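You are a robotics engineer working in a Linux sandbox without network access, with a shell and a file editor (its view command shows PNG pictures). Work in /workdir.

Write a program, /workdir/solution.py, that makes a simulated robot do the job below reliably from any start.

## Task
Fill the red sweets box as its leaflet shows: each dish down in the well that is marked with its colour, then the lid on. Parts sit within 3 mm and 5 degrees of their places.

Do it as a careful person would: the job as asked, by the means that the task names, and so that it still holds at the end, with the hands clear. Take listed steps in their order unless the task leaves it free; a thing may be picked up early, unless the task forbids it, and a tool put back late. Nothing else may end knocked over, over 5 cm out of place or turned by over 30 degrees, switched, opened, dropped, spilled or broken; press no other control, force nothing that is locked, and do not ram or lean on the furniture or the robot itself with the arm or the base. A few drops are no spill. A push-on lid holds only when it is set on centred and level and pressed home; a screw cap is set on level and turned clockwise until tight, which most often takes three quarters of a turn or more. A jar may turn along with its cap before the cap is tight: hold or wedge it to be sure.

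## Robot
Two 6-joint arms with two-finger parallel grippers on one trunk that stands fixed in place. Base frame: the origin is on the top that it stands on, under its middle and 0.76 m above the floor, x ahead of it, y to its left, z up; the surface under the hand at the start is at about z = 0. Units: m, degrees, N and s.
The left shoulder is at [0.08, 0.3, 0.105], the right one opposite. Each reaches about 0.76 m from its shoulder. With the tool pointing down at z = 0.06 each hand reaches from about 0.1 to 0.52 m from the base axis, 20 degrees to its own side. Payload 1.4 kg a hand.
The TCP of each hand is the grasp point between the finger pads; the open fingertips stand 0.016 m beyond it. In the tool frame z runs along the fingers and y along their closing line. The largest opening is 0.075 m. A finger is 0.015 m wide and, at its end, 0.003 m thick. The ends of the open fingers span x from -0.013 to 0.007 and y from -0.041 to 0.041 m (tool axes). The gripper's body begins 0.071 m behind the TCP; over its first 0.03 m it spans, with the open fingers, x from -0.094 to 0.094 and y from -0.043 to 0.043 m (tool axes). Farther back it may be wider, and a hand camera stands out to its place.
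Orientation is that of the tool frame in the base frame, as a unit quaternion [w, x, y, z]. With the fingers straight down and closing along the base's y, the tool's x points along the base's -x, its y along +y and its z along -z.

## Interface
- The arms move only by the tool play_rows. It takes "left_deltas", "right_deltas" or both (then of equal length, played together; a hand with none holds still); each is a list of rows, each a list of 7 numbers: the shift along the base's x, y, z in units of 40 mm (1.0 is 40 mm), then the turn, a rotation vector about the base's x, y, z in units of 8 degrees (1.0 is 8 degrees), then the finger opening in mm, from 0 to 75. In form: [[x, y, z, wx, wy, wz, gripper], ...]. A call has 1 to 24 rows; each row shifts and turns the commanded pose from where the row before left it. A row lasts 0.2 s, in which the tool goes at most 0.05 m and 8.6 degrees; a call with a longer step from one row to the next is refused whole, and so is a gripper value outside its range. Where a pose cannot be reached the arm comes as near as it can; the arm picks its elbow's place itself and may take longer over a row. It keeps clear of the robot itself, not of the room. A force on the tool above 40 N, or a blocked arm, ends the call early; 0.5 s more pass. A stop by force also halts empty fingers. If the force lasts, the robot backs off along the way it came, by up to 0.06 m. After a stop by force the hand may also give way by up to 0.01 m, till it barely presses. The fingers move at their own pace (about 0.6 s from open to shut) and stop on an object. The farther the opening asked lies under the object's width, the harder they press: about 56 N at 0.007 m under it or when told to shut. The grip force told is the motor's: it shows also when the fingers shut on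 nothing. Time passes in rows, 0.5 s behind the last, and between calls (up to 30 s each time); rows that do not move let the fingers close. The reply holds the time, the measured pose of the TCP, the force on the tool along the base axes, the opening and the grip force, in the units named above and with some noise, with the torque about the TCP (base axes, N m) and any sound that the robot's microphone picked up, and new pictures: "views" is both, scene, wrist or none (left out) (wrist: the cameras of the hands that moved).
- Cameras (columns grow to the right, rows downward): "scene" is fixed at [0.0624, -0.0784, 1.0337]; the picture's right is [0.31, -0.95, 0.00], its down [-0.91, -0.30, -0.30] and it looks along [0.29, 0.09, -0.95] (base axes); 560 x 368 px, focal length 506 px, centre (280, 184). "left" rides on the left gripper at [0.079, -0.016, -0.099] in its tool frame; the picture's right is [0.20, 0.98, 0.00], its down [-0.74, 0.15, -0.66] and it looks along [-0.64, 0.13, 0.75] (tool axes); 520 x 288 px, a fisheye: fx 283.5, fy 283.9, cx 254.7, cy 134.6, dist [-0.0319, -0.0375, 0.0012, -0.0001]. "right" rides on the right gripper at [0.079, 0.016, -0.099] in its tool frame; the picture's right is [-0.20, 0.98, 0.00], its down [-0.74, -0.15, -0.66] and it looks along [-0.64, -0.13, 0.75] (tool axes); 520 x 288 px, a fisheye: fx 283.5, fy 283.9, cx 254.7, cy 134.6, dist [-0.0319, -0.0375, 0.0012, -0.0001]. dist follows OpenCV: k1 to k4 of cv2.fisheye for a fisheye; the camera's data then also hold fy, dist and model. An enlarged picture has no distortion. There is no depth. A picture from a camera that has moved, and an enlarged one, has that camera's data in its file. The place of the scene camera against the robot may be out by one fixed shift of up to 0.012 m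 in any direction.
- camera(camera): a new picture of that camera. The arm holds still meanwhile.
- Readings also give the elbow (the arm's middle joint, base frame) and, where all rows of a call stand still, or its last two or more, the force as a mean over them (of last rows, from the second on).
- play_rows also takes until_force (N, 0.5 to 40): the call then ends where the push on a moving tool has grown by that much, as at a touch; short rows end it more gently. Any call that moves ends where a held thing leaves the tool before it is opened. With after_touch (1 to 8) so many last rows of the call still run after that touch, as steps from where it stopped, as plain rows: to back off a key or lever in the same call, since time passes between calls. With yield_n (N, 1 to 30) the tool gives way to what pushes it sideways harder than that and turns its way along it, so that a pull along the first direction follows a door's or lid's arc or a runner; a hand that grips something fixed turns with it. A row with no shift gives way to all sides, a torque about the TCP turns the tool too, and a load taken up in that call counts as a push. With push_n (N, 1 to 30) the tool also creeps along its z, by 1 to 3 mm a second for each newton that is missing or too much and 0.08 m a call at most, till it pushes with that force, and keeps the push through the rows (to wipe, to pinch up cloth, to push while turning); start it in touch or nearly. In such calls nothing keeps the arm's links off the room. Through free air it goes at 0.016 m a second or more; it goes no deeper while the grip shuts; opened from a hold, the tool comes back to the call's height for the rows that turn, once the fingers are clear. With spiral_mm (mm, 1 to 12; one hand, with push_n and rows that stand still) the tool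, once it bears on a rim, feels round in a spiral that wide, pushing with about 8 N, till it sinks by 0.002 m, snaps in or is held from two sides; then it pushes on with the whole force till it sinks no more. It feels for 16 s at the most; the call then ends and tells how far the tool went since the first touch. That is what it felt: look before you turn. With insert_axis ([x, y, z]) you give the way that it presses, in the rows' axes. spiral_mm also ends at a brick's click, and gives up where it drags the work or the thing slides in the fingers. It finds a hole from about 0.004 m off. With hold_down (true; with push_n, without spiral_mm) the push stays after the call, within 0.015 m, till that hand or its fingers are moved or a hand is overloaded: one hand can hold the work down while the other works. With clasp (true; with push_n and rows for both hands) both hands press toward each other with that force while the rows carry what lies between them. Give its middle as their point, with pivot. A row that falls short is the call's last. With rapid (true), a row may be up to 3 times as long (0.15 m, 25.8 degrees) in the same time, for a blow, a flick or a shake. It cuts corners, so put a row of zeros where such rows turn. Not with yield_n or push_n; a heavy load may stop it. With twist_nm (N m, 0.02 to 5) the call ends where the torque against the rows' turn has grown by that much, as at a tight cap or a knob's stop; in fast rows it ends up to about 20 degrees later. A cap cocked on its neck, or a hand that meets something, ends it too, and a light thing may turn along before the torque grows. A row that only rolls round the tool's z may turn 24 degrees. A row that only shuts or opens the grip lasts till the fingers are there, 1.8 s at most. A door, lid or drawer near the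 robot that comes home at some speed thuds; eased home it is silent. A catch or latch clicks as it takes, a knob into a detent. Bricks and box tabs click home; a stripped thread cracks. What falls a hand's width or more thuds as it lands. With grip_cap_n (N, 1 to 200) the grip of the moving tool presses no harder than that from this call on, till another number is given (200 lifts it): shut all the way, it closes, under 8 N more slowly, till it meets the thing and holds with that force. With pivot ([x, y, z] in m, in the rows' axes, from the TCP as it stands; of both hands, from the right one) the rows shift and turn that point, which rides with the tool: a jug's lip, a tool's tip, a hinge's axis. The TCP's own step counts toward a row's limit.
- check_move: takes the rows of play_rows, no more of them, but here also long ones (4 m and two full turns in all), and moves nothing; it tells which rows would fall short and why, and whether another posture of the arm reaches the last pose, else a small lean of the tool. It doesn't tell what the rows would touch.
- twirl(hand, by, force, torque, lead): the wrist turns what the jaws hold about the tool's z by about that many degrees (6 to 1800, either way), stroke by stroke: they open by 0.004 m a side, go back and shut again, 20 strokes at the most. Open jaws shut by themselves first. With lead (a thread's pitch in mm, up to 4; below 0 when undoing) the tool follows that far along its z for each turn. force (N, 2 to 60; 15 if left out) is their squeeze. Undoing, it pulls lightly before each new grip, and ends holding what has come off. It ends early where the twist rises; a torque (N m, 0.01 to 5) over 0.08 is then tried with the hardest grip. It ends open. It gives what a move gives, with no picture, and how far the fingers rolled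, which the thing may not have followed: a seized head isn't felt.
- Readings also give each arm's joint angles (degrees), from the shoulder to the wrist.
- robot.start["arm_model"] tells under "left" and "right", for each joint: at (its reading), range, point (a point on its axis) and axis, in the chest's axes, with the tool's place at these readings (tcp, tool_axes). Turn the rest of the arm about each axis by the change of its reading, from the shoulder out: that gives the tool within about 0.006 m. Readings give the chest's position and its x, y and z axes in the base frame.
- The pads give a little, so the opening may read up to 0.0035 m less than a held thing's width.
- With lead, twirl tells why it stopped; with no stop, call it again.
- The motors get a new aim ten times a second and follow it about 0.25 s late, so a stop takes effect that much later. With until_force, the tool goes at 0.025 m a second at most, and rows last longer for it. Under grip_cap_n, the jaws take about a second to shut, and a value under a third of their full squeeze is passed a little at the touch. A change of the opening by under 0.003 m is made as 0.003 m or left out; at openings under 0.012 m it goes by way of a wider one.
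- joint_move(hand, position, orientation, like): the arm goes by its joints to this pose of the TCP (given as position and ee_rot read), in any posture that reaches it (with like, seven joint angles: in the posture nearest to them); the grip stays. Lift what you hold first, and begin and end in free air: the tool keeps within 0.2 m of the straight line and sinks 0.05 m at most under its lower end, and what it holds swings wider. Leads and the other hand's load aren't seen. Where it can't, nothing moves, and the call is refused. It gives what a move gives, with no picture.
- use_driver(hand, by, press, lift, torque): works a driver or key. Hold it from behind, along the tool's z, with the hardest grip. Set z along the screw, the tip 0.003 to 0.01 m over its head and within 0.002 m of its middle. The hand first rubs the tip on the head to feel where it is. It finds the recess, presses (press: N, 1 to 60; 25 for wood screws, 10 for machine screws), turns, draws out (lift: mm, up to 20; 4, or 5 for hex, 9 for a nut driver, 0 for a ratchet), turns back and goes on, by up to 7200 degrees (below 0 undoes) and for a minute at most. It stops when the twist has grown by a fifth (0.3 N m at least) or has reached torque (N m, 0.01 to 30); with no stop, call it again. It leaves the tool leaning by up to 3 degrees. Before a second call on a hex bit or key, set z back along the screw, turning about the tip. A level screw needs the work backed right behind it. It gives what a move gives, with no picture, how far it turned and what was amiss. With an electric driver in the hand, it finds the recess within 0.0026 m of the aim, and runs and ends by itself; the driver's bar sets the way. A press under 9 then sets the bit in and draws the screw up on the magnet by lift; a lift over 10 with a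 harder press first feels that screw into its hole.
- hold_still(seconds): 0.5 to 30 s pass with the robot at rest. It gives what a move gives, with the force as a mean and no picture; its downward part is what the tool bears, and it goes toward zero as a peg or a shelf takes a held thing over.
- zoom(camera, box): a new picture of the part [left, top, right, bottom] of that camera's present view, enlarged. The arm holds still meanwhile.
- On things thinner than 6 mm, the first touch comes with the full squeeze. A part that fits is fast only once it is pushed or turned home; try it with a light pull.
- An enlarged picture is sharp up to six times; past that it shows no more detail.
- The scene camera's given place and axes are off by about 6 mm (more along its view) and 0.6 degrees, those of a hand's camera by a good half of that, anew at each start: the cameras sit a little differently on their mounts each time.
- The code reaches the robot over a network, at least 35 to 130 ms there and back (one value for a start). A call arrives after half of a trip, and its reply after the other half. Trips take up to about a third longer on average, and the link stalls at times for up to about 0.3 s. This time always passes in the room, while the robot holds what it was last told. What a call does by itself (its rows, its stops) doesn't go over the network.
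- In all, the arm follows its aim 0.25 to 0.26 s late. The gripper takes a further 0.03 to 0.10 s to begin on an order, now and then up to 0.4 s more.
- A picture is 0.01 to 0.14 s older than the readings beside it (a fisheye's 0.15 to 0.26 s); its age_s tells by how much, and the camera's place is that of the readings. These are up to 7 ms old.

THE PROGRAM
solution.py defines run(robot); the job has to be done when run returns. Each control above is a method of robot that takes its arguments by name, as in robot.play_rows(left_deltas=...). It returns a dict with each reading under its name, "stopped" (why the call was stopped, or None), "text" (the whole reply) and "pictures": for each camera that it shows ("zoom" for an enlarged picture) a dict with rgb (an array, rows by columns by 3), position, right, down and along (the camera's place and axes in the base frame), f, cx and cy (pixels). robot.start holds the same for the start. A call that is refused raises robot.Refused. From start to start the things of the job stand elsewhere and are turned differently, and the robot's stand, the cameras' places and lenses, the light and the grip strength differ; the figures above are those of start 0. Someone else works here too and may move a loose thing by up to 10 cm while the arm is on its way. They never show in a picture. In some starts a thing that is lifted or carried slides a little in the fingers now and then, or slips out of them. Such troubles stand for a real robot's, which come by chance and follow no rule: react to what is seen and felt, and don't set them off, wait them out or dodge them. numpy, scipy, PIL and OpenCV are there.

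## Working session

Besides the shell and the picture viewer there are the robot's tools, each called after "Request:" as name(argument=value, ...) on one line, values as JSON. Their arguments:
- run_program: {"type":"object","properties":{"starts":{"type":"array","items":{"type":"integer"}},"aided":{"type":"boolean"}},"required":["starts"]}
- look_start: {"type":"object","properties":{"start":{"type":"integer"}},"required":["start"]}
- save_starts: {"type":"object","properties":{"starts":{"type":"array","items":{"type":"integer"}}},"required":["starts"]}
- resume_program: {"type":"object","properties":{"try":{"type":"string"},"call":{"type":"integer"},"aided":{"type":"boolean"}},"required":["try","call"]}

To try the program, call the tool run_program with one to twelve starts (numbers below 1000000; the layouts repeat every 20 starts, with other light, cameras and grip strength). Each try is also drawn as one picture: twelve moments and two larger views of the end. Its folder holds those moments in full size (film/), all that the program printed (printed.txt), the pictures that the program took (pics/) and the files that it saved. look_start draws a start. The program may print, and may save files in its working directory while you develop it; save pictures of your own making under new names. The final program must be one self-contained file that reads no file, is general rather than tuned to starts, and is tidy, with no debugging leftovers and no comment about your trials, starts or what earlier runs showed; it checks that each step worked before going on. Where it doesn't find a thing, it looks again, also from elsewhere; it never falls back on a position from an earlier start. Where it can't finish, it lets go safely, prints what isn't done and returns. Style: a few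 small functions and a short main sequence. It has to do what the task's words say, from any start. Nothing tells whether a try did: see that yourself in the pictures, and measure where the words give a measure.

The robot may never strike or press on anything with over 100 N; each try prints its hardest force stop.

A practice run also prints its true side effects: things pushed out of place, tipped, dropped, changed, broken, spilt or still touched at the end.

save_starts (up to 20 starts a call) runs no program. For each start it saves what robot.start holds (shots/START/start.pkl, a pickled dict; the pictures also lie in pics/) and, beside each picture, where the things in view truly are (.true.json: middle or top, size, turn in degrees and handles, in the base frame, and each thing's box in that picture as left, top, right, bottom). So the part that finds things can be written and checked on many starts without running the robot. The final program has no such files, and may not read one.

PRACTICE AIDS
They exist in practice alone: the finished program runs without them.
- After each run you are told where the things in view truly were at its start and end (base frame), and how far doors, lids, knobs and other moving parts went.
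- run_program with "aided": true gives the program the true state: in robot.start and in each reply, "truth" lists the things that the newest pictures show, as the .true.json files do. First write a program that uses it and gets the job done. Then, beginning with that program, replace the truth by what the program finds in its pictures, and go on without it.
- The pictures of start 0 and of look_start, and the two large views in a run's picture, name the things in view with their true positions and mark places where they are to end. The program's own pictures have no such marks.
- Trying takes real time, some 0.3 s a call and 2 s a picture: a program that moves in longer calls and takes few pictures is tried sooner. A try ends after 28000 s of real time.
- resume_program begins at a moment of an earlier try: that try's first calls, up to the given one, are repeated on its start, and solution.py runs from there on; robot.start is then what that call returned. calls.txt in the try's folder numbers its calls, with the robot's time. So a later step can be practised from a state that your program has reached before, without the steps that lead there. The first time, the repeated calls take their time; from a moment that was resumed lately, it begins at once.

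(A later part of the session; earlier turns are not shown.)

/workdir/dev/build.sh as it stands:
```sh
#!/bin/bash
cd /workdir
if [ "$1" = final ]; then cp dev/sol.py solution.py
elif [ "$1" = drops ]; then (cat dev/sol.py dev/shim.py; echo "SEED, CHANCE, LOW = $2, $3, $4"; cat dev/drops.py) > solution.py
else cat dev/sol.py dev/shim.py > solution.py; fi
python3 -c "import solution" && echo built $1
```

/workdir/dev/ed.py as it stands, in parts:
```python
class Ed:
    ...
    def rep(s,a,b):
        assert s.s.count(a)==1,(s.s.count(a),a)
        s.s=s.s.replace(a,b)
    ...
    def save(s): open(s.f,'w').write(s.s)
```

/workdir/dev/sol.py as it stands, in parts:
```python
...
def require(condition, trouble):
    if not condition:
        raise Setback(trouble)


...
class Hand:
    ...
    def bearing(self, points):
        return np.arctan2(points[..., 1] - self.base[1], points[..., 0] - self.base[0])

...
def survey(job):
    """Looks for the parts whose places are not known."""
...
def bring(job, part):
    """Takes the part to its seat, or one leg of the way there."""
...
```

```bash
cd /workdir; sed -n 481,960p dev/sol.py
```

```text
        for _ in range(3):
            self.move([goal] if apart(self.pose, goal) < 0.04 else self.route(goal, height))
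            if apart(self.pose, goal) < 0.012:
                return True
        return False

    def above(self, goal):
        """The pose from which to come down to the goal; if it can be, one that keeps the goal in the camera's view."""
        back = goal @ spot(0.015, 0, -CLEAR)
        return back if self.slack(back) > 2 and norm(back[:2, 3] - self.base) > 0.18 else spot(z=CLEAR) @ goal

    def could_reach(self, goal):
        """Asks the robot whether the arm keeps clear of itself on coming down to the goal."""
        poses = [*self.route(self.above(goal), 0.125)[::-1][:-1:2][::-1], goal]
        return "fall short" not in self.robot.check_move(**{f"{self.name}_deltas": self.rows(poses, 9, 999)})["text"]

    def set_fingers(self, opening):
        self.opening = float(opening)
        self.play([[0.0] * 6 + [self.opening]] * 3)

    def let_go(self):
        self.load = None
        self.set_fingers(min(self.gap / MM + 10, 75))
        self.move([self.raised(0.05)])

    def park(self):
        goal = spot(0.12, 0.45 * self.side, 0.14, 70 * self.side) @ DOWN
        if apart(self.pose, goal) > 0.03:
            self.travel(goal, 0.14)

    def look(self):
        view = View(self.robot.camera(camera=self.name)["pictures"][self.name])
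        view.pose = self.pose @ self.camera
        view.screens = [(FINGER, self.pose @ np.diag([1, side, 1, 1]) @ spot(y=self.gap / 2)) for side in (1, -1)]
        return view

    def overlook(self, place, height=0.14, turns=(0, 60, -60, 100, -100)):
        """Views of the place from above, from one side after another."""
        ahead = np.degrees(self.bearing(place[:3, 3]))
        for turn in turns:
            pose = self.eased(spot(*place[:2, 3], height, ahead + turn) @ frame((-0.065, 0, 0), (0, -10, 0)) @ DOWN)
            if self.slack(pose) > 2:
                self.travel(pose, height)
                yield self.look()

    def find_camera(self):
        """Corrects the camera's place on the gripper by where it sees the open fingers."""
        view, upright = self.look(), frame(turn=(90, 0, 0))
        view.screens = []
        lines = [edges([MM * np.array(path)], MM * y * self.side, DARK) for y, path in FINGER_LINES]
        fingers = Shape(None, None, None, np.vstack(lines))
        fits = [fit(view, fingers, self.pose @ upright @ spot(x, 0, z), (0.004,) * 3 + (0.3,) * 3, (8, 6, 4, 3, 2, 1.5, 1))
                for x in (-0.004, 0, 0.004) for z in (-0.004, 0, 0.004)]
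        share, pose = max(fits, key=lambda f: f[0])
        if share > 0.5:
            self.camera[:3, 3] -= (inv(self.pose) @ pose)[:3, 3]


# ---------------------------------------------------------------- the job

Way = namedtuple("Way", "hand grasp goal direct")

# Points of the gripper that must stay clear of other things, in the tool frame.
PROBES = MM * np.array([(x, side * y, z) for side in (1, -1) for x, y, z in (
    (0, 37, 14), (-24, 36, -6), (-24, 31, -6), (-33, 36, -20), (-90, 25, -75), (-45, 43, -71), (45, 43, -71), (94, 30, -75))])


class Job:
    """rough: the poses that only the scene camera has seen; tried: the ways begun for the present part."""

    def __init__(self, robot):
        self.robot = robot
        self.hands = [Hand(robot, "left", 1), Hand(robot, "right", -1)]
        self.box = Part("box", BOX)
        self.dishes = [Part(name, MIDDLE_DISH if name == "pink" else OUTER_DISH) for name in COLOURS]
        self.lid = Part("lid", LID, spot(z=FLOOR))
        self.scene_shift, self.rough, self.tried = np.zeros(3), {}, []

    def make_room(self, hand):
        self.hands[hand.side > 0].park()

    def loose(self):
        return [part for part in (self.box, *self.dishes, self.lid) if part.rest is None]

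    def clear(self, part):
        """The height at which the part is carried."""
        return CLEAR + 0.01 * (part is self.lid)

    def confirm(self, part):
        """A hand's camera has seen the part. The first time, that tells how far the scene camera is out."""
        shift = (part.pose - self.rough.pop(part, part.pose))[:3, 3] * (1, 1, 0)
        if not self.scene_shift.any() and norm(shift) < 0.045:
            self.scene_shift = shift
            for other in self.rough:
                other.pose = frame(shift) @ other.pose

    def settle(self, part, rest):
        """Notes where a part sits in the box. The box is known by the rims of the dishes in it, too."""
        part.rest = rest
        rims, screens = [BOX.edges], [*BOX.screens]
        for inside in (d for d in self.dishes if d.rest is not None):
            rim = inside.shape.edges[inside.shape.edges[:, 2] > FOOT]
            rim[:, :3], rim[:, 3:5] = carried(inside.rest, rim[:, :3]), rim[:, 3:5] @ inside.rest[:2, :2].T
            rims.append(rim.round(6))
            screens += [planes @ inv(inside.rest) for planes in inside.shape.screens]
        self.box.shape = BOX._replace(edges=np.vstack(rims), screens=screens)

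    def crowded(self, part, points, margin):
        """Which of the sets of points come within the margin of a thing other than the part."""
        hit = np.zeros(points.shape[:-2], bool)
        for thing in (self.box, *self.dishes, self.lid):
            pose = thing.pose if thing.rest is None else self.box.pose @ thing.rest
            if thing is not part and not thing.lost:
                planes = prism(thing.shape.outline, -1, thing.shape.height) @ inv(pose)
                hit |= (points @ planes[:, :3].T + planes[:, 3] < margin).all(axis=-1).any(axis=-1)
        return hit


def scene_views(job):
    """Enlarged pictures that cover the work area, each with the place that it looks at."""
    whole = View(job.robot.camera(camera="scene")["pictures"]["scene"])
    for x, y in np.mgrid[0.2:0.46:2j, -0.34:0.38:4j].reshape(2, -1).T:
        pixels = whole.pixels(np.mgrid[x - 0.19:x + 0.19:2j, y - 0.19:y + 0.19:2j, 0:0.06:2j].reshape(3, -1).T)
        low, high = np.maximum(pixels.min(axis=0), 0), np.minimum(pixels.max(axis=0), whole.rgb.shape[1::-1])
        if np.all(high - low > 40):
            view = View(job.robot.zoom(camera="scene", box=[int(v) for v in (*low, *high)])["pictures"]["zoom"])
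            view.pose, view.from_scene = frame(job.scene_shift) @ view.pose, True
            yield view, spot(x, y)


def lookouts(job):
    """Ever more thorough rounds of views: with the arms aside, with the arms ahead, and from the hands."""
    for hand in job.hands:
        hand.park()
    yield scene_views(job)
    for hand in job.hands:
        hand.travel(spot(0.36, 0.34 * hand.side, 0.15) @ DOWN, 0.15)
    yield scene_views(job)
    for turn, hand in product((0, 80, -80), job.hands):
        job.make_room(hand)
        for y, x in product((0, 0.17, 0.34), (0.17, 0.3, 0.43)):
            place = spot(x, y * hand.side)
            yield [(view, place) for view in hand.overlook(place, turns=[turn])]


def survey(job):
    """Looks for the parts whose places are not known."""
    missing = [part for part in job.loose() if part.lost]
    for views in lookouts(job) if missing else ():
        best = dict.fromkeys(missing, 0.0)
        for view, place in views:
            place[:3, :3] = levelled(job.box.pose)[:3, :3]      # so that the wells keep their numbers
            for shape in {id(part.shape): part.shape for part in missing}.values():
                for share, pose in sightings(view, shape, place, 0.14, 180, 8 if shape is OUTER_DISH else 3, 0.01, 5):
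                    for part in missing:
                        if part.shape is shape and share > best[part] and is_it(view, part, share, pose):
                            best[part], part.pose, part.lost = share, levelled(pose), False
                            if view.from_scene:
                                job.rough[part] = part.pose
        missing = [part for part in missing if part.lost]
        if not missing:
            break


def read_marks(job, view):
    """Gives each dish the well that is marked with its colour, if the view shows the marks clearly."""
    marks = np.array([view.colour(patch(job.box.pose @ well, 0.004)) for well in WELLS[:6]])
    misses = norm(MARKS[:6, None] - marks, axis=-1).clip(0, 0.6)
    _, wells = linear_sum_assignment(misses)
    if np.sum(misses[range(6), wells] < 0.35) >= 5:
        for part, well in zip(job.dishes, (*wells, 6)):
            part.seat = WELLS[well]


def study_box(job, hand):
    """Looks down on the box: reads its marks, and corrects the hand's readings and the scene camera's by it."""
    box = job.box
    job.make_room(hand)
    for view in hand.overlook(box.pose):
        if sight(view, box, (0.05, 10, 4, 0.01, 4), (0.13, 30, 6, 0.01, 4)):
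            if job.dishes[0].seat is None:
                read_marks(job, view)
            box.pose = hand.level(box.pose)
            job.confirm(box)
            if job.dishes[0].seat is not None:
                return
    box.lost = True
    raise Setback("the box and its marks are not in sight")


def grasps(shape):
    """The tool poses, in the part's frame, at which it can be held, and how awkward each is."""
    if shape is LID:
        yaws = [(yaw, 0) for yaw in range(0, 360, 15)]
    else:
        yaws = [(yaw, askew) for yaw in range(90, 450, min(shape.symmetry, 180)) for askew in (0, -15, 15)]
    leans = np.array([-40, -30, -20, -10, 0, 10, 20, 30])
    poses = [spot(0, 0, shape.grip[0], yaw + askew) @ DOWN @ frame(turn=(0, -lean, 0)) @ frame(-PAD)
             for yaw, askew in yaws for lean in leans]
    return np.array(poses), np.array([((lean + 8) / 15) ** 2 + abs(askew) for _, askew in yaws for lean in leans])


def trouble(job, hand, part, poses, holds):
    """For each pose of the part and each grasp: how hard it is on the hand to come down to it; endless if it can't."""
    tools = np.reshape(poses, (-1, 1, 4, 4)) @ holds
    above = tools.copy()
    above[..., 2, 3] = job.clear(part) + holds[:, 2, 3]
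    slack = np.minimum(hand.slack(tools), hand.slack(above))
    probes = PROBES @ tools[..., :3, :3].swapaxes(-1, -2) + tools[..., None, :3, 3]
    cramped = job.crowded(part, probes, 0.002) | (probes[..., 2].min(axis=-1) < 0.008)
    return np.where(slack > 1.5, 12 / slack.clip(1.5, 12), np.inf) + 30 * cramped + np.abs(hand.joints(tools)[3]) / 120


def free_spots(job, part):
    spots = [spot(x, y, 0, yaw) for x in np.arange(0.14, 0.43, 0.035) for y in np.arange(-0.35, 0.4, 0.05)
             for yaw in range(0, part.shape.symmetry, 30)
             if min(np.hypot(x - 0.06, abs(y) - 0.3) - 0.05, np.hypot(x, y)) > 0.14]
    points = np.vstack([part.corners, (part.corners[1:] + part.corners[:-1]) / 2, part.corners / 2])
    return np.array(spots)[~job.crowded(part, np.array([carried(s, points) for s in spots]), 0.02)]


def plan(job, part):
    """The easiest way to the part's seat or, if no one grasp gets it there, to a free spot from where one does."""
    holds, awkward = grasps(part.shape)
    seats = np.array([part.seat @ spot(yaw=yaw) for yaw in range(0, 360, part.shape.symmetry)])
    spots = np.array([place for place in free_spots(job, part) if apart(part.pose, place) > 0.04])
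    goals = np.concatenate([job.box.pose @ seats, spots])
    put = {hand: trouble(job, hand, part, goals, holds) + awkward for hand in job.hands}
    onward = np.min([(put[hand] + put[hand][:len(seats)].min(axis=0)).min(axis=1) for hand in job.hands], axis=0) + 6
    onward[:len(seats)] = 0
    effort = onward + np.array([10 * apart(part.pose, goal) for goal in goals])
    ways = []
    for hand in job.hands:
        costs = trouble(job, hand, part, part.pose, holds) + put[hand] + effort[:, None]
        for hold, cost, goal in zip(holds, costs.min(axis=0), costs.argmin(axis=0)):
            way = Way(hand, hold, seats[goal], True) if goal < len(seats) else Way(hand, hold, goals[goal], False)
            tries = sum(old.hand is hand and old.direct and np.allclose(old.grasp, hold) for old in job.tried)
            ways.append((cost + 1.5 * tries, way))
    for cost, way in sorted(ways, key=lambda w: w[0]):
        if cost < np.inf:
            job.make_room(way.hand)
            if way.hand.could_reach(part.pose @ way.grasp):
                return way
    part.lost = True
    raise Setback("no hand reaches it")


def steer(hand, part, aim, tolerance):
    """Looks and moves in turn till the tool is where aim() wants it, as measured at the part's corners."""
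    for attempt in range(8):
        target = aim()
        corners = carried(part.pose, part.corners)
        misses = (carried(target @ inv(hand.pose), corners) - corners) * (1, 1, 0.3)
        if norm(misses, axis=1).max() < tolerance * (1 + attempt / 8):
            return
        require(hand.slack(target) > 0.7, "the hand does not reach that far")
        hand.move([target], **({"until_force": 15} if target[2, 3] < hand.pose[2, 3] - 0.008 else {}))
    raise Setback("the hand does not get to its place")


def find_again(job, hand, part):
    """Looks for a part that has been moved or has fallen: it may lie on the table or the box, level or aslant."""
    lies = [(0, 0, 0), *((z, x, y) for x, y in ((0, 0), (15, 0), (-15, 0), (0, 15), (0, -15)) for z in (FLOOR, 0.03))]
    for view in hand.overlook(part.pose, 0.14 + 0.03 * (part is job.lid)):
        view = view.behind(job.box)
        for z, *tilt in lies:
            guess = levelled(part.pose, z) @ frame(turn=(*tilt, 0))
            for share, pose in sightings(view, part.shape, guess, *((0.07, 60, 3) if z else (0.13, 180, 6)), 0.01, 10):
                if is_it(view, part, share, pose):
                    part.pose = pose
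                    return
    part.lost = True
    raise Setback("it is not where it was")


def approach(job, part):
    """Brings an open hand above the part, following it if it has been moved. Gives the way to go on by."""
    sure = False
    for _ in range(8):
        way = plan(job, part)
        hand, before = way.hand, part.pose
        if not hand.levelled:
            study_box(job, hand)
            continue
        hand.opening = 68.0
        if not hand.travel(hand.above(part.pose @ way.grasp)):
            job.tried.append(way)
            continue
        view = hand.look().behind(job.box)
        seen = sight(view, part, (0.045, 15))
        if seen and apart(before, part.pose) > 0.02:
            sure = False
        elif seen and (sure or is_it(view, part, 1, part.pose)):
            job.confirm(part)
            return way
        else:
            find_again(job, hand, part)
            sure = True
    raise Setback("the hand does not get above it")


def watch_load(job, hand, part):
    """Finds where the held part lies in the hand: the mean of the first looks since it last slid. Gives the view."""
    view, part.pose = hand.look(), hand.pose @ hand.load
    share, pose = fit(view.behind(job.box), part.shape, part.pose, (MM, MM, MM, 1, 1, 1), (2, 1.5, 1))
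    hand.looks = hand.looks + 1 if share > 0.7 and apart(pose, part.pose) < MM else 1
    if hand.looks <= 5:
        require(sight(view.behind(job.box), part, (0.01, 10), (0.025, 25, 6, 0.01, 10)), "it is not seen in the hand")
        hand.load = between(hand.load, inv(hand.pose) @ part.pose, 1 / hand.looks)
        part.pose = hand.pose @ hand.load
    return view


def pick_up(job, part, way):
    hand = way.hand

    def aim():
        require(sight(hand.look().behind(job.box), part, (0.015, 10)), "it is not where it was")
        top = part.pose @ spot(z=part.shape.height)
        if tilt_of(top) < 5:
            part.pose = levelled(top, top[2, 3] - part.shape.height)
        return part.pose @ spot(z=0.03) @ way.grasp

    steer(hand, part, aim, 2.5 * MM)
    hand.move([part.pose @ way.grasp], until_force=12)
    require(apart(hand.pose, part.pose @ way.grasp) < 0.008, "the fingers do not get round it")
    hand.set_fingers(0)
    require(abs(hand.gap - part.shape.grip[1]) < 0.008, "the fingers missed it")
    hand.load, hand.looks = inv(hand.pose) @ part.pose, 0
    hand.move([hand.raised(max(job.clear(part) - part.pose[2, 3], 0.04))])
    watch_load(job, hand, part)


def carry(job, hand, part, place):
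    """Takes the held part to above the place, higher where the way leads over the lid's knob. Tells if it got there."""
    goal = spot(z=job.clear(part) - place[2, 3]) @ place @ inv(hand.load)
    passing = min(norm(pose[:2, 3] - job.lid.pose[:2, 3]) for pose in hand.route(goal, goal[2, 3]))
    over_knob = part is not job.lid and passing < norm(part.corners, axis=1).max() + 0.04
    return hand.travel(goal, goal[2, 3] + 0.025 * over_knob)


def set_down(job, hand, part, place):
    """Puts the held part on the table."""
    carry(job, hand, part, place)
    with suppress(Setback):
        watch_load(job, hand, part)
    part.pose = levelled(hand.pose @ hand.load)
    hand.move([spot(z=-0.005) @ part.pose @ inv(hand.load)], until_force=8)
    hand.let_go()


def seated(job, part):
    """Whether the part was last seen in its seat with all its corners down."""
    off = inv(job.box.pose @ part.seat) @ part.pose
    return norm(off[:2, 3]) < 0.005 and np.abs(carried(off, part.corners)[:, 2]).max() < 0.005


def lower_into_box(job, part, way):
    """Steers the held part down into its seat; where it catches, lifts it and tries a little to each side."""
    hand, box = way.hand, job.box

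    def aim(height, *searches):
        box.lost = not sight(watch_load(job, hand, part).behind(part), box, (0.015, 6), *searches)
        require(not box.lost, "the box is not where it was")
        return box.pose @ way.goal @ spot(z=height) @ inv(hand.load)

    require(carry(job, hand, part, box.pose @ way.goal), "the hand does not get above the box")
    hand.move([aim(job.clear(part) - FLOOR, (0.04, 10), (0.13, 30, 6))])
    steer(hand, part, lambda: aim(0.036), 2.5 * MM)
    for x, y in ((0, 0), (0, 0), (2.5, 0), (-2.5, 0), (0, 2.5), (0, -2.5)):
        steer(hand, part, lambda: aim(0.015) @ spot(x * MM, y * MM), 1.0 * MM)
        hand.move([spot(z=(box.pose @ way.goal - part.pose)[2, 3] - 0.002) @ hand.pose], until_force=10)
        aim(0)
        if seated(job, part):
            return
        hand.move([hand.raised(0.008)])
    raise Setback("it does not go down")


def check_seat(job, hand, part):
    """Makes sure that the part sits in its seat now that it is let go, and notes just where."""
    view, box = hand.look(), job.box
    require(sight(view.behind(box), part, (0.015, 10)) and sight(view.behind(part), box, (0.015, 6))
            and seated(job, part), "it is not seen in its seat")
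    down = box.pose @ levelled(inv(box.pose) @ part.pose, FLOOR)
    _, pose = fit(view.behind(box), part.shape, down, (0.003, 0.003, 0.0001, 0.05, 0.05, 2), (3, 2, 1.5, 1, 1))
    job.settle(part, levelled(inv(box.pose) @ pose, FLOOR))


def bring(job, part):
    """Takes the part to its seat, or one leg of the way there."""
    survey(job)
    require(not (part.lost or job.box.lost), "it or the box is not to be found")
    if part.seat is None:
        study_box(job, job.hands[int(job.box.pose[1, 3] < -0.05)])
    way = approach(job, part)
    job.tried.append(way)
    pick_up(job, part, way)
    if way.direct:
        lower_into_box(job, part, way)
        way.hand.let_go()
        check_seat(job, way.hand, part)
    else:
        set_down(job, way.hand, part, way.goal)


def recover(job, hand, part):
    """After a setback: puts down what the hand still holds, and gets it clear."""
    if hand.load is not None:
        with suppress(Setback):
            hand.move([hand.raised(job.clear(part) - (hand.pose @ hand.load)[2, 3])])
            spots = free_spots(job, part)
            costs = trouble(job, hand, part, spots, inv(hand.load)[None])[:, 0]
            set_down(job, hand, part, spots[np.argmin(costs + [10 * apart(part.pose, place) for place in spots])])
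    if hand.opening == 0:
        part.pose = part.pose if hand.load is None else hand.pose @ hand.load
        hand.let_go()
        with suppress(Setback):
            find_again(job, hand, part)
            check_seat(job, hand, part)


def put_in(job, part):
    """Tells whether the part has got into its seat."""
    job.tried = []
    for _ in range(8):
        try:
            bring(job, part)
        except (Setback, job.robot.Refused) as setback:
            print(f"{part.name}: {setback}")
            for hand in job.hands:
                recover(job, hand, part)
        if part.rest is not None:
            return True
    return False


def run(robot):
    job = Job(robot)
    for hand in job.hands:
        hand.find_camera()
    done = all(put_in(job, part) for part in (*job.dishes, job.lid))
    for hand in job.hands:
        hand.park()
    print("The box is filled and closed." if done else f"Not in place: {', '.join(p.name for p in job.loose()[1:])}.")
```

```bash
cd /workdir/dev; cp sol.py sol_v3.py; cat ed.py; cat shim.py | head -80; cat sum.sh; cat drops.py
```

```text
class Ed:
    def __init__(s,f='/workdir/dev/sol.py'): s.f=f; s.s=open(f).read()
    def rep(s,a,b):
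        assert s.s.count(a)==1,(s.s.count(a),a)
        s.s=s.s.replace(a,b)
    def between(s,a,b,new):
        i=s.s.index(a); j=s.s.index(b,i) if b else len(s.s)
        s.s=s.s[:i]+new+s.s[j:]
    def save(s): open(s.f,'w').write(s.s)


# ======================= dev shim =======================
import pickle as _pk, time as _time, sys as _sys, traceback as _tb
np.set_printoptions(precision=1, suppress=True, linewidth=200)
_S = dict(n=0, log=None, truth={}, t=0, rec=[], job=None, depth=0, fits=[])
_NAMES = {'red': 'melon seed dish', 'white': 'coconut dish', 'orange': 'kumquat dish', 'green': 'winter melon dish', 'yellow': 'ginger dish',
          'brown': 'tamarind dish', 'pink': 'lotus seed dish', 'lid': 'sweets box lid', 'box': 'sweets box base'}
def _L(*a):
    print('  ' * _S['depth'] + f"[{_S['n']} {_S['t']:.0f}s]", *a, file=_S['log'], flush=True)
def _P(T):
    if T is None: return 'None'
    l = levelled(T); t = turn_of(inv(l) @ T)
    return f"({T[0,3]*1e3:.1f},{T[1,3]*1e3:.1f},{T[2,3]*1e3:.1f} yaw {turn_of(l)[2]:.1f} tilt {t[0]:.1f},{t[1]:.1f})"
class _Robot:
    def __init__(s, r): s._r = r; s.start = r.start; s.Refused = r.Refused; _S['rec'].append(('start', {}, r.start))
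    def __getattr__(s, name):
        def call(**k):
            r = getattr(s._r, name)(**k); _S['n'] += 1; _S['t'] = r.get('time_s', _S['t'])
            _S['rec'].append((name, k, r))
            for t in (r.get('truth') or []): _S['truth'][t['name']] = t
            if name == 'play_rows':
                h = 'left' if 'left_deltas' in k else 'right'; rows = np.array(k[h + '_deltas'])
                extra = [l for l in r['text'].split('\n') if not any(l.startswith(p) for p in ('left_', 'right_', 'time_s', 'chest', 'left joints', 'right joints', 'truth'))]
                _L(h, len(rows), 'rows d', rows[:, :3].sum(0) * 40, rows[:, 3:6].sum(0) * 8, '->', np.array(r[h + '_position']) * 1e3, 'F', r[h + '_force'], 'gap', r[h + '_opening'],
                   {a: b for a, b in k.items() if a not in (h + '_deltas', 'views')} or '', r['stopped'] or '', *[x[:150] for x in extra])
            if name == 'check_move' and 'short' in r['text']: _L('check', r['text'][:130])
            return r
        return call
def _wrap(name, show):
    f = globals()[name]
    def g(*a, **k):
        if show(a, None, True) is not None: _L('>', name, show(a, None, True))
        _S['depth'] += 1
        try: r = f(*a, **k)
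        except Setback as e: _L('! SETBACK', name, e); raise
        finally: _S['depth'] -= 1
        if show(a, r, False) is not None: _L('<', name, show(a, r, False))
        return r
    globals()[name] = g
_fit0 = fit
def fit(view, shape, pose, *a, **k):
    r = _fit0(view, shape, pose, *a, **k); _S['fits'].append(r[0]); return r
_sight0 = sight
def sight(view, part, *a, **k):
    _S['fits'] = []; before = part.pose
    ok = _sight0(view, part, *a, **k)
    t = _S['truth'].get(_NAMES[part.name]); job = _S['job']
    rel = ''
    p = _S.get('part')
    if part is job.box and p is not None and p.seat is not None and norm((p.pose - part.pose)[:2, 3]) < .12:
        tp = _S['truth'].get(_NAMES[p.name])
        rel = 'REL ' + _P(inv(part.pose @ p.seat) @ p.pose) + (f" {tp['centre']} t{tp['tilt']}" if tp else '')
    _S['last'] = (view, part)
    _L('sight', part.name, ok, _P(part.pose), 'shares', ' '.join(f'{s:.2f}' for s in _S['fits']), rel, (t['centre'], t['yaw'] + 90, t['tilt']) if t else '')
    _S['rec'].append(('sight', dict(n=_S['n'], name=part.name, ok=ok, before=before, pose=part.pose, shape=tuple(part.shape), vpose=view.pose, screens=list(view.screens)), view.picture))
    return ok
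def _way(w):
    if w is None: return 'None'
    return f"{w.hand.name} direct={w.direct} grasp yaw {turn_of(levelled(w.grasp @ inv(DOWN)))[2]:.0f} lean {np.degrees(np.arcsin(w.grasp[2,0])):.0f} goal {_P(w.goal)}"
_wrap('plan', lambda a, r, pre: None if pre else _way(r))
_wrap('survey', lambda a, r, pre: _S.__setitem__('sv', _S['n']) if pre else None if _S.get('sv') == _S['n'] else ' '.join(f'{p.name}{_P(None if p.lost else p.pose)}' for p in a[0].loose()))
_wrap('study_box', lambda a, r, pre: a[1].name if pre else (r, np.degrees(a[1].skew), round(float(a[1].sag) * 1e3, 1), a[1].camera[:3, 3] * 1e3, a[0].scene_shift * 1e3, [int(turn_of(d.seat)[2].round()) if d.seat is not None else None for d in a[0].dishes]))
_wrap('bring', lambda a, r, pre: _S.__setitem__('part', a[1]) or a[1].name if pre else (a[1].name, _P(a[1].rest if a[1].rest is None else inv(a[1].seat) @ a[1].rest)))
for _n in ('pick_up', 'lower_into_box', 'set_down', 'steer', 'check_seat'):
    _wrap(_n, lambda a, r, pre: '' if pre else None)
_wrap('watch_load', lambda a, r, pre: None if pre or a[1].looks != 1 else 'reset ' + _P(a[2].pose))
_wrap('find_again', lambda a, r, pre: '' if pre else (_P(a[2].pose), _S['truth'].get(_NAMES[a[2].name])))
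_is0 = is_it
def is_it(view, part, share, pose):
    ok = _is0(view, part, share, pose)
    if share == 1 and type(share) is int and part.name in COLOURS:
        _L('is_it', part.name, ok, 'rim %.2f %.2f' % rim_agreement(view, part.shape, pose), view.colour(patch(pose @ spot(z=part.shape.height - 0.003), 0.015)).astype(float).round(2).tolist())
    return ok
_look0 = Hand.look
def _look(self):
    v = _look0(self); _S['rec'].append(('sight', dict(n=_S['n'], name='look', ok=False, before=None, pose=None, shape=None, vpose=v.pose, screens=list(v.screens)), v.picture)); return v
Hand.look = _look
_init0 = Job.__init__
def _init(self, robot): _init0(self, robot); _S['job'] = self
#!/bin/bash
# short account of runs
for r in /workdir/runs/$1*; do echo "== $(basename $r): reach $(grep -c 'out of reach' $r/log.txt) checks $(grep -c '] check ' $r/log.txt) descents $(grep -c "until_force': 10" $r/log.txt) resets $(grep -c 'watch_load reset' $r/log.txt) picks $(grep -c '> pick_up' $r/log.txt)"; grep -E "SETBACK bring|find_again|Error" $r/log.txt | grep -v "> find" | sed 's/^ *//' | cut -c1-${2:-130} | head -12; done


# ======================= dev: injected drops =======================
_carry0 = carry
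def carry(job, hand, part, place):
    rng = _S.setdefault('rng', np.random.default_rng(int(job.robot.start['pictures']['scene']['rgb'].sum()) + SEED))
    done = _S.setdefault('dropped', set())
    if part.name not in done and rng.random() < CHANCE:
        done.add(part.name)
        goal = spot(z=job.clear(part) - place[2, 3]) @ place @ inv(hand.load)
        route = hand.route(goal, goal[2, 3])
        k = max(2, int(round(len(route) * rng.uniform(LOW, 1.0))))
        hand.move(route[:k])
        rest = route[k:] or [goal]
        job.robot.play_rows(**{f"{hand.name}_deltas": [[0.0] * 6 + [75.0]] * 3}, views="none")
        r = job.robot.play_rows(**{f"{hand.name}_deltas": [[0.0] * 6 + [0.0]] * 3}, views="none")
        t = job.robot.camera(camera="scene")
        _L('INJECTED DROP', part.name, k, len(route), _P(hand.pose @ hand.load), {a: b for a, b in _S['truth'].get(_NAMES[part.name]).items() if a in ('centre', 'yaw', 'tilt')})
        hand.move(rest)
    done.add(part.name)
    return _carry0(job, hand, part, place)
```

```bash
cd /workdir/dev; cat > /tmp/e1.py <<'EOF'
import sys; sys.path.insert(0,'/workdir/dev')
from ed import *
e=Ed()
e.rep('''    survey(job)
    require(not (part.lost or job.box.lost), "it or the box is not to be found")
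    if part.seat is None:''','''    if part.seat is None:''')
e.rep('''        try:
            bring(job, part)
''','''        try:
            survey(job)
            if part.lost or job.box.lost:
                print(f"{part.name}: it or the box is not to be found")
                break
            bring(job, part)
''')
e.rep('''        ahead = np.degrees(self.bearing(place[:3, 3]))
        for turn in turns:''','''        ahead, self.opening = np.degrees(self.bearing(place[:3, 3])), 75.0
        for turn in turns:''')
e.save()
EOF
python3 /tmp/e1.py; sed -n 80,120p shim.py; ./build.sh
```

```text
def _init(self, robot): _init0(self, robot); _S['job'] = self
Job.__init__ = _init
_run0 = run
def run(robot):
    _S['log'] = open('log.txt', 'w'); t0 = _time.process_time()
    try: _run0(_Robot(robot))
    except Exception: _L(_tb.format_exc()); print(_tb.format_exc()[-600:])
    finally:
        _L('cpu', _time.process_time() - t0); print('calls', _S['n'], 'cpu', int(_time.process_time() - t0))
        _pk.dump(_S['rec'], open('rec.pkl', 'wb'))
built
```

Request:
run_program(starts=[100,101,102,103,104,105,106,107,108,109,110,111])

```text
start 100: the program ran to its end; ended at 329 s after 295 calls; force stops 0; side effects: none; picture: runs/015_start100/film.png
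truly, at the start (base frame, m): sweets box base middle [0.359, -0.008, 0.011], turned -91.0 degrees; coconut dish middle [0.18, 0.171, 0.015], turned -92.0 degrees; melon seed dish middle [0.432, 0.192, 0.015], turned -90.0 degrees; winter melon dish middle [0.184, 0.3, 0.015], turned -23.0 degrees; kumquat dish middle [0.344, 0.194, 0.015], turned -83.0 degrees; tamarind dish middle [0.305, 0.362, 0.015], turned -108.0 degrees; ginger dish middle [0.411, 0.327, 0.015], turned -82.0 degrees; lotus seed dish middle [0.174, 0.019, 0.023], turned -61.0 degrees; sweets box lid middle [0.255, -0.298, 0.041], turned -81.0 degrees; sweets box leaflet middle [0.608, 0.108, 0.133], turned -88.0 degrees; dining chair middle [0.55, 0.403, -0.342], turned 0.0 degrees
truly, at the end (base frame, m): sweets box base middle [0.359, -0.008, 0.011], turned -91.0 degrees; coconut dish middle [0.423, -0.01, 0.027], turned -91.0 degrees; melon seed dish middle [0.392, 0.046, 0.027], turned -31.0 degrees; winter melon dish middle [0.328, 0.048, 0.027], turned 29.0 degrees; kumquat dish middle [0.295, -0.007, 0.027], turned 88.0 degrees; tamarind dish middle [0.325, -0.063, 0.027], turned 149.0 degrees; ginger dish middle [0.39, -0.065, 0.027], turned -151.0 degrees; lotus seed dish middle [0.359, -0.008, 0.035], turned -92.0 degrees; sweets box lid middle [0.359, -0.009, 0.053], turned -32.0 degrees
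The box is filled and closed.
calls 295 cpu 37

start 101: the program ran to its end; ended at 352 s after 294 calls; force stops 0; side effects: none; picture: runs/015_start101/film.png
truly, at the start (base frame, m): sweets box base middle [0.355, 0.0, 0.011], turned -90.0 degrees; coconut dish middle [0.166, 0.056, 0.015], turned -75.0 degrees; melon seed dish middle [0.417, 0.199, 0.015], turned -68.0 degrees; winter melon dish middle [0.265, 0.325, 0.015], turned -90.0 degrees; kumquat dish middle [0.182, 0.201, 0.015], turned -45.0 degrees; tamarind dish middle [0.345, 0.34, 0.015], turned -91.0 degrees; ginger dish middle [0.466, 0.342, 0.015], turned -105.0 degrees; lotus seed dish middle [0.47, -0.165, 0.023], turned -80.0 degrees; sweets box lid middle [0.283, -0.276, 0.041], turned -101.0 degrees; sweets box leaflet middle [0.619, 0.02, 0.133], turned -90.0 degrees
truly, at the end (base frame, m): sweets box base middle [0.355, 0.0, 0.011], turned -90.0 degrees; coconut dish middle [0.419, 0.0, 0.027], turned -90.0 degrees; melon seed dish middle [0.387, 0.056, 0.027], turned -30.0 degrees; winter melon dish middle [0.322, 0.056, 0.027], turned 30.0 degrees; kumquat dish middle [0.29, 0.0, 0.027], turned 90.0 degrees; tamarind dish middle [0.322, -0.055, 0.027], turned 150.0 degrees; ginger dish middle [0.387, -0.055, 0.027], turned -150.0 degrees; lotus seed dish middle [0.354, 0.0, 0.035], turned -90.0 degrees; sweets box lid middle [0.354, 0.0, 0.053], turned -89.0 degrees
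green: it slipped out of the fingers
The box is filled and closed.
calls 294 cpu 35

start 102: the program ran to its end; ended at 370 s after 348 calls; force stops 0; side effects: none; picture: runs/015_start102/film.png
truly, at the start (base frame, m): sweets box base middle [0.355, 0.0, 0.011], turned -90.0 degrees; coconut dish middle [0.261, 0.204, 0.015], turned -83.0 degrees; melon seed dish middle [0.412, 0.202, 0.015], turned -90.0 degrees; winter melon dish middle [0.155, 0.228, 0.015], turned -84.0 degrees; kumquat dish middle [0.157, 0.043, 0.015], turned 85.0 degrees; tamarind dish middle [0.254, 0.351, 0.015], turned -118.0 degrees; ginger dish middle [0.478, 0.336, 0.015], turned -72.0 degrees; lotus seed dish middle [0.47, -0.165, 0.023], turned -80.0 degrees; sweets box lid middle [0.311, -0.308, 0.041], turned -93.0 degrees; sweets box leaflet middle [0.639, 0.113, 0.133], turned -91.0 degrees; dining chair middle [0.55, 0.403, -0.342], turned 0.0 degrees
truly, at the end (base frame, m): sweets box base middle [0.355, 0.0, 0.011], turned -90.0 degrees; coconut dish middle [0.419, 0.0, 0.027], turned -90.0 degrees; melon seed dish middle [0.387, 0.056, 0.027], turned -30.0 degrees; winter melon dish middle [0.323, 0.056, 0.027], turned 30.0 degrees; kumquat dish middle [0.291, 0.0, 0.027], turned 90.0 degrees; tamarind dish middle [0.322, -0.055, 0.027], turned 150.0 degrees; ginger dish middle [0.386, -0.056, 0.027], turned -150.0 degrees; lotus seed dish middle [0.355, 0.0, 0.035], turned -90.0 degrees; sweets box lid middle [0.354, 0.001, 0.053], turned -30.0 degrees
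green: the fingers do not get round it
green: no hand reaches it
The box is filled and closed.
calls 348 cpu 38

start 103: the program ran to its end; ended at 294 s after 258 calls; force stops 0; side effects: none; picture: runs/015_start103/film.png
truly, at the start (base frame, m): sweets box base middle [0.307, 0.005, 0.011], turned -4.0 degrees; coconut dish middle [0.205, 0.2, 0.015], turned -92.0 degrees; melon seed dish middle [0.448, 0.199, 0.015], turned -84.0 degrees; winter melon dish middle [0.193, 0.319, 0.015], turned 157.0 degrees; kumquat dish middle [0.339, 0.2, 0.015], turned -85.0 degrees; tamarind dish middle [0.332, 0.33, 0.015], turned -67.0 degrees; ginger dish middle [0.433, 0.351, 0.015], turned -77.0 degrees; lotus seed dish middle [0.492, -0.165, 0.023], turned -84.0 degrees; sweets box lid middle [0.301, -0.318, 0.041], turned -95.0 degrees; sweets box leaflet middle [0.614, 0.115, 0.133], turned -89.0 degrees
truly, at the end (base frame, m): sweets box base middle [0.307, 0.005, 0.011], turned -4.0 degrees; coconut dish middle [0.312, 0.07, 0.027], turned -4.0 degrees; melon seed dish middle [0.253, 0.041, 0.027], turned 56.0 degrees; winter melon dish middle [0.249, -0.023, 0.027], turned 116.0 degrees; kumquat dish middle [0.302, -0.059, 0.027], turned 176.0 degrees; tamarind dish middle [0.36, -0.031, 0.027], turned -124.0 degrees; ginger dish middle [0.365, 0.034, 0.027], turned -64.0 degrees; lotus seed dish middle [0.307, 0.006, 0.035], turned -64.0 degrees; sweets box lid middle [0.306, 0.006, 0.053], turned -64.0 degrees
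The box is filled and closed.
calls 258 cpu 28

start 104: the program ran to its end; ended at 330 s after 309 calls; force stops 0; side effects: none; picture: runs/015_start104/film.png
truly, at the start (base frame, m): sweets box base middle [0.355, 0.0, 0.011], turned -90.0 degrees; coconut dish middle [0.169, 0.092, 0.015], turned -32.0 degrees; melon seed dish middle [0.455, 0.198, 0.015], turned -95.0 degrees; winter melon dish middle [0.17, 0.305, 0.015], turned -93.0 degrees; kumquat dish middle [0.289, 0.201, 0.015], turned -107.0 degrees; tamarind dish middle [0.33, 0.353, 0.015], turned -91.0 degrees; ginger dish middle [0.445, 0.365, 0.015], turned -85.0 degrees; lotus seed dish middle [0.47, -0.165, 0.023], turned -80.0 degrees; sweets box lid middle [0.319, -0.277, 0.041], turned -88.0 degrees; sweets box leaflet middle [0.615, 0.065, 0.133], turned -90.0 degrees
truly, at the end (base frame, m): sweets box base middle [0.355, 0.0, 0.011], turned -90.0 degrees; coconut dish middle [0.419, 0.0, 0.027], turned -89.0 degrees; melon seed dish middle [0.387, 0.055, 0.027], turned -29.0 degrees; winter melon dish middle [0.323, 0.056, 0.027], turned 30.0 degrees; kumquat dish middle [0.291, 0.0, 0.027], turned 90.0 degrees; tamarind dish middle [0.322, -0.055, 0.027], turned 150.0 degrees; ginger dish middle [0.388, -0.055, 0.027], turned -150.0 degrees; lotus seed dish middle [0.354, 0.0, 0.035], turned -90.0 degrees; sweets box lid middle [0.354, 0.0, 0.053], turned -30.0 degrees
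green: the fingers do not get round it
The box is filled and closed.
calls 309 cpu 31

start 105: the program ran to its end; ended at 335 s after 287 calls; force stops 0; side effects: none; picture: runs/015_start105/film.png
truly, at the start (base frame, m): sweets box base middle [0.355, 0.0, 0.011], turned -90.0 degrees; coconut dish middle [0.139, 0.106, 0.015], turned -70.0 degrees; melon seed dish middle [0.466, 0.195, 0.015], turned -100.0 degrees; winter melon dish middle [0.203, 0.342, 0.015], turned 4.0 degrees; kumquat dish middle [0.348, 0.202, 0.015], turned -79.0 degrees; tamarind dish middle [0.349, 0.334, 0.015], turned -74.0 degrees; ginger dish middle [0.46, 0.34, 0.015], turned -102.0 degrees; lotus seed dish middle [0.47, -0.165, 0.023], turned -80.0 degrees; sweets box lid middle [0.293, -0.311, 0.041], turned -106.0 degrees; sweets box leaflet middle [0.62, 0.036, 0.133], turned -91.0 degrees; dining chair middle [0.55, 0.403, -0.342], turned 0.0 degrees
truly, at the end (base frame, m): sweets box base middle [0.355, 0.0, 0.011], turned -90.0 degrees; coconut dish middle [0.419, 0.0, 0.027], turned -90.0 degrees; melon seed dish middle [0.387, 0.056, 0.027], turned -30.0 degrees; winter melon dish middle [0.323, 0.055, 0.027], turned 30.0 degrees; kumquat dish middle [0.291, -0.001, 0.027], turned 90.0 degrees; tamarind dish middle [0.322, -0.055, 0.027], turned 150.0 degrees; ginger dish middle [0.387, -0.056, 0.027], turned -150.0 degrees; lotus seed dish middle [0.356, 0.0, 0.035], turned -90.0 degrees; sweets box lid middle [0.355, -0.001, 0.053], turned -29.0 degrees
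The box is filled and closed.
calls 287 cpu 33

start 106: the program ran to its end; ended at 316 s after 269 calls; force stops 0; side effects: none; picture: runs/015_start106/film.png
truly, at the start (base frame, m): sweets box base middle [0.355, 0.0, 0.011], turned -90.0 degrees; coconut dish middle [0.162, 0.013, 0.015], turned -178.0 degrees; melon seed dish middle [0.449, 0.202, 0.015], turned -81.0 degrees; winter melon dish middle [0.196, 0.268, 0.015], turned 123.0 degrees; kumquat dish middle [0.358, 0.195, 0.015], turned -82.0 degrees; tamarind dish middle [0.323, 0.324, 0.015], turned -85.0 degrees; ginger dish middle [0.495, 0.343, 0.015], turned -82.0 degrees; lotus seed dish middle [0.47, -0.165, 0.023], turned -80.0 degrees; sweets box lid middle [0.314, -0.296, 0.041], turned -85.0 degrees; sweets box leaflet middle [0.631, 0.025, 0.133], turned -88.0 degrees
truly, at the end (base frame, m): sweets box base middle [0.355, 0.0, 0.011], turned -90.0 degrees; coconut dish middle [0.419, 0.0, 0.027], turned -90.0 degrees; melon seed dish middle [0.387, 0.056, 0.027], turned -30.0 degrees; winter melon dish middle [0.323, 0.056, 0.027], turned 30.0 degrees; kumquat dish middle [0.291, 0.0, 0.027], turned 90.0 degrees; tamarind dish middle [0.322, -0.056, 0.027], turned 150.0 degrees; ginger dish middle [0.387, -0.056, 0.027], turned -150.0 degrees; lotus seed dish middle [0.356, 0.0, 0.035], turned -90.0 degrees; sweets box lid middle [0.355, -0.001, 0.053], turned -30.0 degrees
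yellow: the fingers missed it
The box is filled and closed.
calls 269 cpu 30

start 107: the program ran to its end; ended at 454 s after 316 calls; force stops 0; side effects: none; picture: runs/015_start107/film.png
truly, at the start (base frame, m): sweets box base middle [0.355, 0.0, 0.011], turned -90.0 degrees; coconut dish middle [0.213, 0.269, 0.015], turned -163.0 degrees; melon seed dish middle [0.441, 0.191, 0.015], turned -86.0 degrees; winter melon dish middle [0.173, 0.384, 0.015], turned -159.0 degrees; kumquat dish middle [0.364, 0.207, 0.015], turned -89.0 degrees; tamarind dish middle [0.339, 0.348, 0.015], turned -94.0 degrees; ginger dish middle [0.491, 0.352, 0.015], turned -105.0 degrees; lotus seed dish middle [0.471, -0.165, 0.023], turned -81.0 degrees; sweets box lid middle [0.302, -0.291, 0.041], turned -97.0 degrees; sweets box leaflet middle [0.626, 0.024, 0.133], turned -92.0 degrees
truly, at the end (base frame, m): sweets box base middle [0.355, 0.0, 0.011], turned -90.0 degrees; coconut dish middle [0.419, 0.0, 0.027], turned -90.0 degrees; melon seed dish middle [0.387, 0.056, 0.027], turned -30.0 degrees; winter melon dish middle [0.323, 0.056, 0.027], turned 30.0 degrees; kumquat dish middle [0.291, 0.0, 0.027], turned 90.0 degrees; tamarind dish middle [0.322, -0.055, 0.027], turned 150.0 degrees; ginger dish middle [0.387, -0.056, 0.027], turned -150.0 degrees; lotus seed dish middle [0.355, 0.0, 0.035], turned -90.0 degrees; sweets box lid middle [0.355, -0.001, 0.053], turned -30.0 degrees
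white: it is not where it was
green: it slipped out of the fingers
The box is filled and closed.
calls 316 cpu 54

start 108: the program ran to its end; ended at 276 s after 241 calls; force stops 0; side effects: none; picture: runs/015_start108/film.png
truly, at the start (base frame, m): sweets box base middle [0.355, 0.0, 0.011], turned -90.0 degrees; coconut dish middle [0.163, -0.003, 0.015], turned -50.0 degrees; melon seed dish middle [0.445, 0.2, 0.015], turned -94.0 degrees; winter melon dish middle [0.195, 0.379, 0.015], turned 96.0 degrees; kumquat dish middle [0.261, 0.206, 0.015], turned -102.0 degrees; tamarind dish middle [0.302, 0.346, 0.015], turned -87.0 degrees; ginger dish middle [0.459, 0.338, 0.015], turned -98.0 degrees; lotus seed dish middle [0.466, -0.165, 0.023], turned -84.0 degrees; sweets box lid middle [0.274, -0.271, 0.041], turned -98.0 degrees; sweets box leaflet middle [0.624, 0.04, 0.133], turned -93.0 degrees
truly, at the end (base frame, m): sweets box base middle [0.355, 0.0, 0.011], turned -90.0 degrees; coconut dish middle [0.419, 0.0, 0.027], turned -90.0 degrees; melon seed dish middle [0.388, 0.055, 0.027], turned -30.0 degrees; winter melon dish middle [0.323, 0.056, 0.027], turned 30.0 degrees; kumquat dish middle [0.291, 0.0, 0.027], turned 90.0 degrees; tamarind dish middle [0.323, -0.056, 0.027], turned 150.0 degrees; ginger dish middle [0.387, -0.056, 0.027], turned -150.0 degrees; lotus seed dish middle [0.355, 0.0, 0.035], turned -90.0 degrees; sweets box lid middle [0.354, 0.001, 0.053], turned -90.0 degrees
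The box is filled and closed.
calls 241 cpu 28

start 109: the program ran to its end; ended at 315 s after 252 calls; force stops 0; side effects: none; picture: runs/015_start109/film.png
truly, at the start (base frame, m): sweets box base middle [0.355, 0.0, 0.011], turned -90.0 degrees; coconut dish middle [0.159, 0.048, 0.015], turned 92.0 degrees; melon seed dish middle [0.435, 0.199, 0.015], turned -90.0 degrees; winter melon dish middle [0.207, 0.324, 0.015], turned 143.0 degrees; kumquat dish middle [0.349, 0.23, 0.015], turned -79.0 degrees; tamarind dish middle [0.212, 0.197, 0.015], turned -100.0 degrees; ginger dish middle [0.464, 0.323, 0.015], turned -89.0 degrees; lotus seed dish middle [0.47, -0.165, 0.023], turned -80.0 degrees; sweets box lid middle [0.293, -0.315, 0.041], turned -89.0 degrees; sweets box leaflet middle [0.629, 0.045, 0.133], turned -87.0 degrees
truly, at the end (base frame, m): sweets box base middle [0.355, 0.0, 0.011], turned -90.0 degrees; coconut dish middle [0.419, 0.0, 0.027], turned -90.0 degrees; melon seed dish middle [0.388, 0.055, 0.027], turned -30.0 degrees; winter melon dish middle [0.323, 0.056, 0.027], turned 30.0 degrees; kumquat dish middle [0.291, 0.0, 0.027], turned 90.0 degrees; tamarind dish middle [0.322, -0.055, 0.027], turned 150.0 degrees; ginger dish middle [0.388, -0.056, 0.027], turned -150.0 degrees; lotus seed dish middle [0.355, 0.0, 0.035], turned -89.0 degrees; sweets box lid middle [0.355, -0.001, 0.053], turned -30.0 degrees
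The box is filled and closed.
calls 252 cpu 27

start 110: the program ran to its end; ended at 367 s after 294 calls; force stops 0; side effects: none; picture: runs/015_start110/film.png
truly, at the start (base frame, m): sweets box base middle [0.261, 0.037, 0.011], turned 1.0 degrees; coconut dish middle [0.202, 0.229, 0.015], turned -31.0 degrees; melon seed dish middle [0.438, 0.237, 0.015], turned -89.0 degrees; winter melon dish middle [0.152, 0.405, 0.015], turned -122.0 degrees; kumquat dish middle [0.305, 0.236, 0.015], turned -90.0 degrees; tamarind dish middle [0.291, 0.391, 0.015], turned -83.0 degrees; ginger dish middle [0.407, 0.369, 0.015], turned -111.0 degrees; lotus seed dish middle [0.443, -0.002, 0.023], turned -46.0 degrees; sweets box lid middle [0.304, -0.21, 0.041], turned -92.0 degrees; sweets box leaflet middle [0.628, 0.122, 0.133], turned -87.0 degrees
truly, at the end (base frame, m): sweets box base middle [0.261, 0.037, 0.011], turned 1.0 degrees; coconut dish middle [0.261, 0.101, 0.027], turned 1.0 degrees; melon seed dish middle [0.205, 0.068, 0.027], turned 61.0 degrees; winter melon dish middle [0.205, 0.004, 0.027], turned 121.0 degrees; kumquat dish middle [0.261, -0.028, 0.027], turned -179.0 degrees; tamarind dish middle [0.317, 0.005, 0.027], turned -119.0 degrees; ginger dish middle [0.316, 0.07, 0.027], turned -59.0 degrees; lotus seed dish middle [0.261, 0.037, 0.035], turned -59.0 degrees; sweets box lid middle [0.261, 0.035, 0.053], turned -59.0 degrees
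red: it slipped out of the fingers
The box is filled and closed.
calls 294 cpu 44

start 111: the program ran to its end; ended at 299 s after 259 calls; force stops 0; side effects: none; picture: runs/015_start111/film.png
truly, at the start (base frame, m): sweets box base middle [0.355, 0.0, 0.011], turned -90.0 degrees; coconut dish middle [0.179, 0.113, 0.015], turned -8.0 degrees; melon seed dish middle [0.45, 0.206, 0.015], turned -89.0 degrees; winter melon dish middle [0.265, 0.325, 0.015], turned -90.0 degrees; kumquat dish middle [0.345, 0.204, 0.015], turned -87.0 degrees; tamarind dish middle [0.167, 0.231, 0.015], turned 69.0 degrees; ginger dish middle [0.51, 0.348, 0.015], turned -87.0 degrees; lotus seed dish middle [0.47, -0.165, 0.023], turned -80.0 degrees; sweets box lid middle [0.237, -0.278, 0.041], turned -95.0 degrees; sweets box leaflet middle [0.622, 0.047, 0.133], turned -88.0 degrees
truly, at the end (base frame, m): sweets box base middle [0.355, 0.0, 0.011], turned -90.0 degrees; coconut dish middle [0.419, 0.001, 0.027], turned -90.0 degrees; melon seed dish middle [0.386, 0.055, 0.027], turned -30.0 degrees; winter melon dish middle [0.322, 0.055, 0.027], turned 30.0 degrees; kumquat dish middle [0.291, -0.001, 0.027], turned 90.0 degrees; tamarind dish middle [0.323, -0.056, 0.027], turned 150.0 degrees; ginger dish middle [0.387, -0.055, 0.027], turned -150.0 degrees; lotus seed dish middle [0.355, 0.0, 0.035], turned -89.0 degrees; sweets box lid middle [0.355, -0.001, 0.053], turned -30.0 degrees
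The box is filled and closed.
calls 259 cpu 31
```

```bash
cd /workdir; ls runs/015_start102 runs/015_start102/film | head -30; dev/sum.sh 015
```

```text
runs/015_start102:
calls.txt
film
film.png
log.txt
pics
printed.txt
rec.pkl
solution.py

runs/015_start102/film:
00_0s.png
01_22s.png
02_43s.png
03_68s.png
04_86s.png
05_110s.png
06_136s.png
07_170s.png
08_200s.png
09_256s.png
10_302s.png
11_370s.png
== 015_start100: reach 0 checks 19 descents 8 resets 12 picks 9
[60 91s] < find_again ('(168.8,153.3,4.4 yaw -2.1 tilt 0.8,-1.7)', None)
== 015_start101: reach 0 checks 1 descents 8 resets 11 picks 10
[132 170s] ! SETBACK bring it slipped out of the fingers
[139 182s] < find_again ('(260.4,330.2,-1.5 yaw -10.8 tilt 1.0,0.1)', None)
== 015_start102: reach 1 checks 48 descents 8 resets 11 picks 10
[118 135s] ! SETBACK bring the fingers do not get round it
[150 144s] ! SETBACK bring no hand reaches it
== 015_start103: reach 0 checks 5 descents 8 resets 14 picks 9
== 015_start104: reach 1 checks 37 descents 8 resets 12 picks 10
[131 151s] ! SETBACK bring the fingers do not get round it
== 015_start105: reach 0 checks 5 descents 8 resets 11 picks 9
[55 69s] < find_again ('(133.3,96.7,2.6 yaw 17.9 tilt -0.6,-0.4)', None)
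== 015_start106: reach 0 checks 0 descents 8 resets 9 picks 9
[139 169s] ! SETBACK bring the fingers missed it
[143 176s] < find_again ('(497.9,341.5,-0.7 yaw 5.1 tilt 0.8,-1.3)', None)
== 015_start107: reach 0 checks 1 descents 8 resets 12 picks 11
[77 114s] ! SETBACK bring it is not where it was
[151 230s] ! SETBACK bring it slipped out of the fingers
[166 269s] ! SETBACK find_again it is not where it was
== 015_start108: reach 0 checks 0 descents 8 resets 9 picks 8
== 015_start109: reach 0 checks 0 descents 8 resets 9 picks 9
== 015_start110: reach 0 checks 1 descents 8 resets 10 picks 10
[44 75s] ! SETBACK bring it slipped out of the fingers
[49 82s] < find_again ('(441.2,241.4,-2.1 yaw 6.2 tilt 0.6,-0.4)', None)
== 015_start111: reach 0 checks 2 descents 8 resets 12 picks 9
[49 63s] < find_again ('(180.4,111.5,0.5 yaw 80.7 tilt -0.0,0.3)', None)
```

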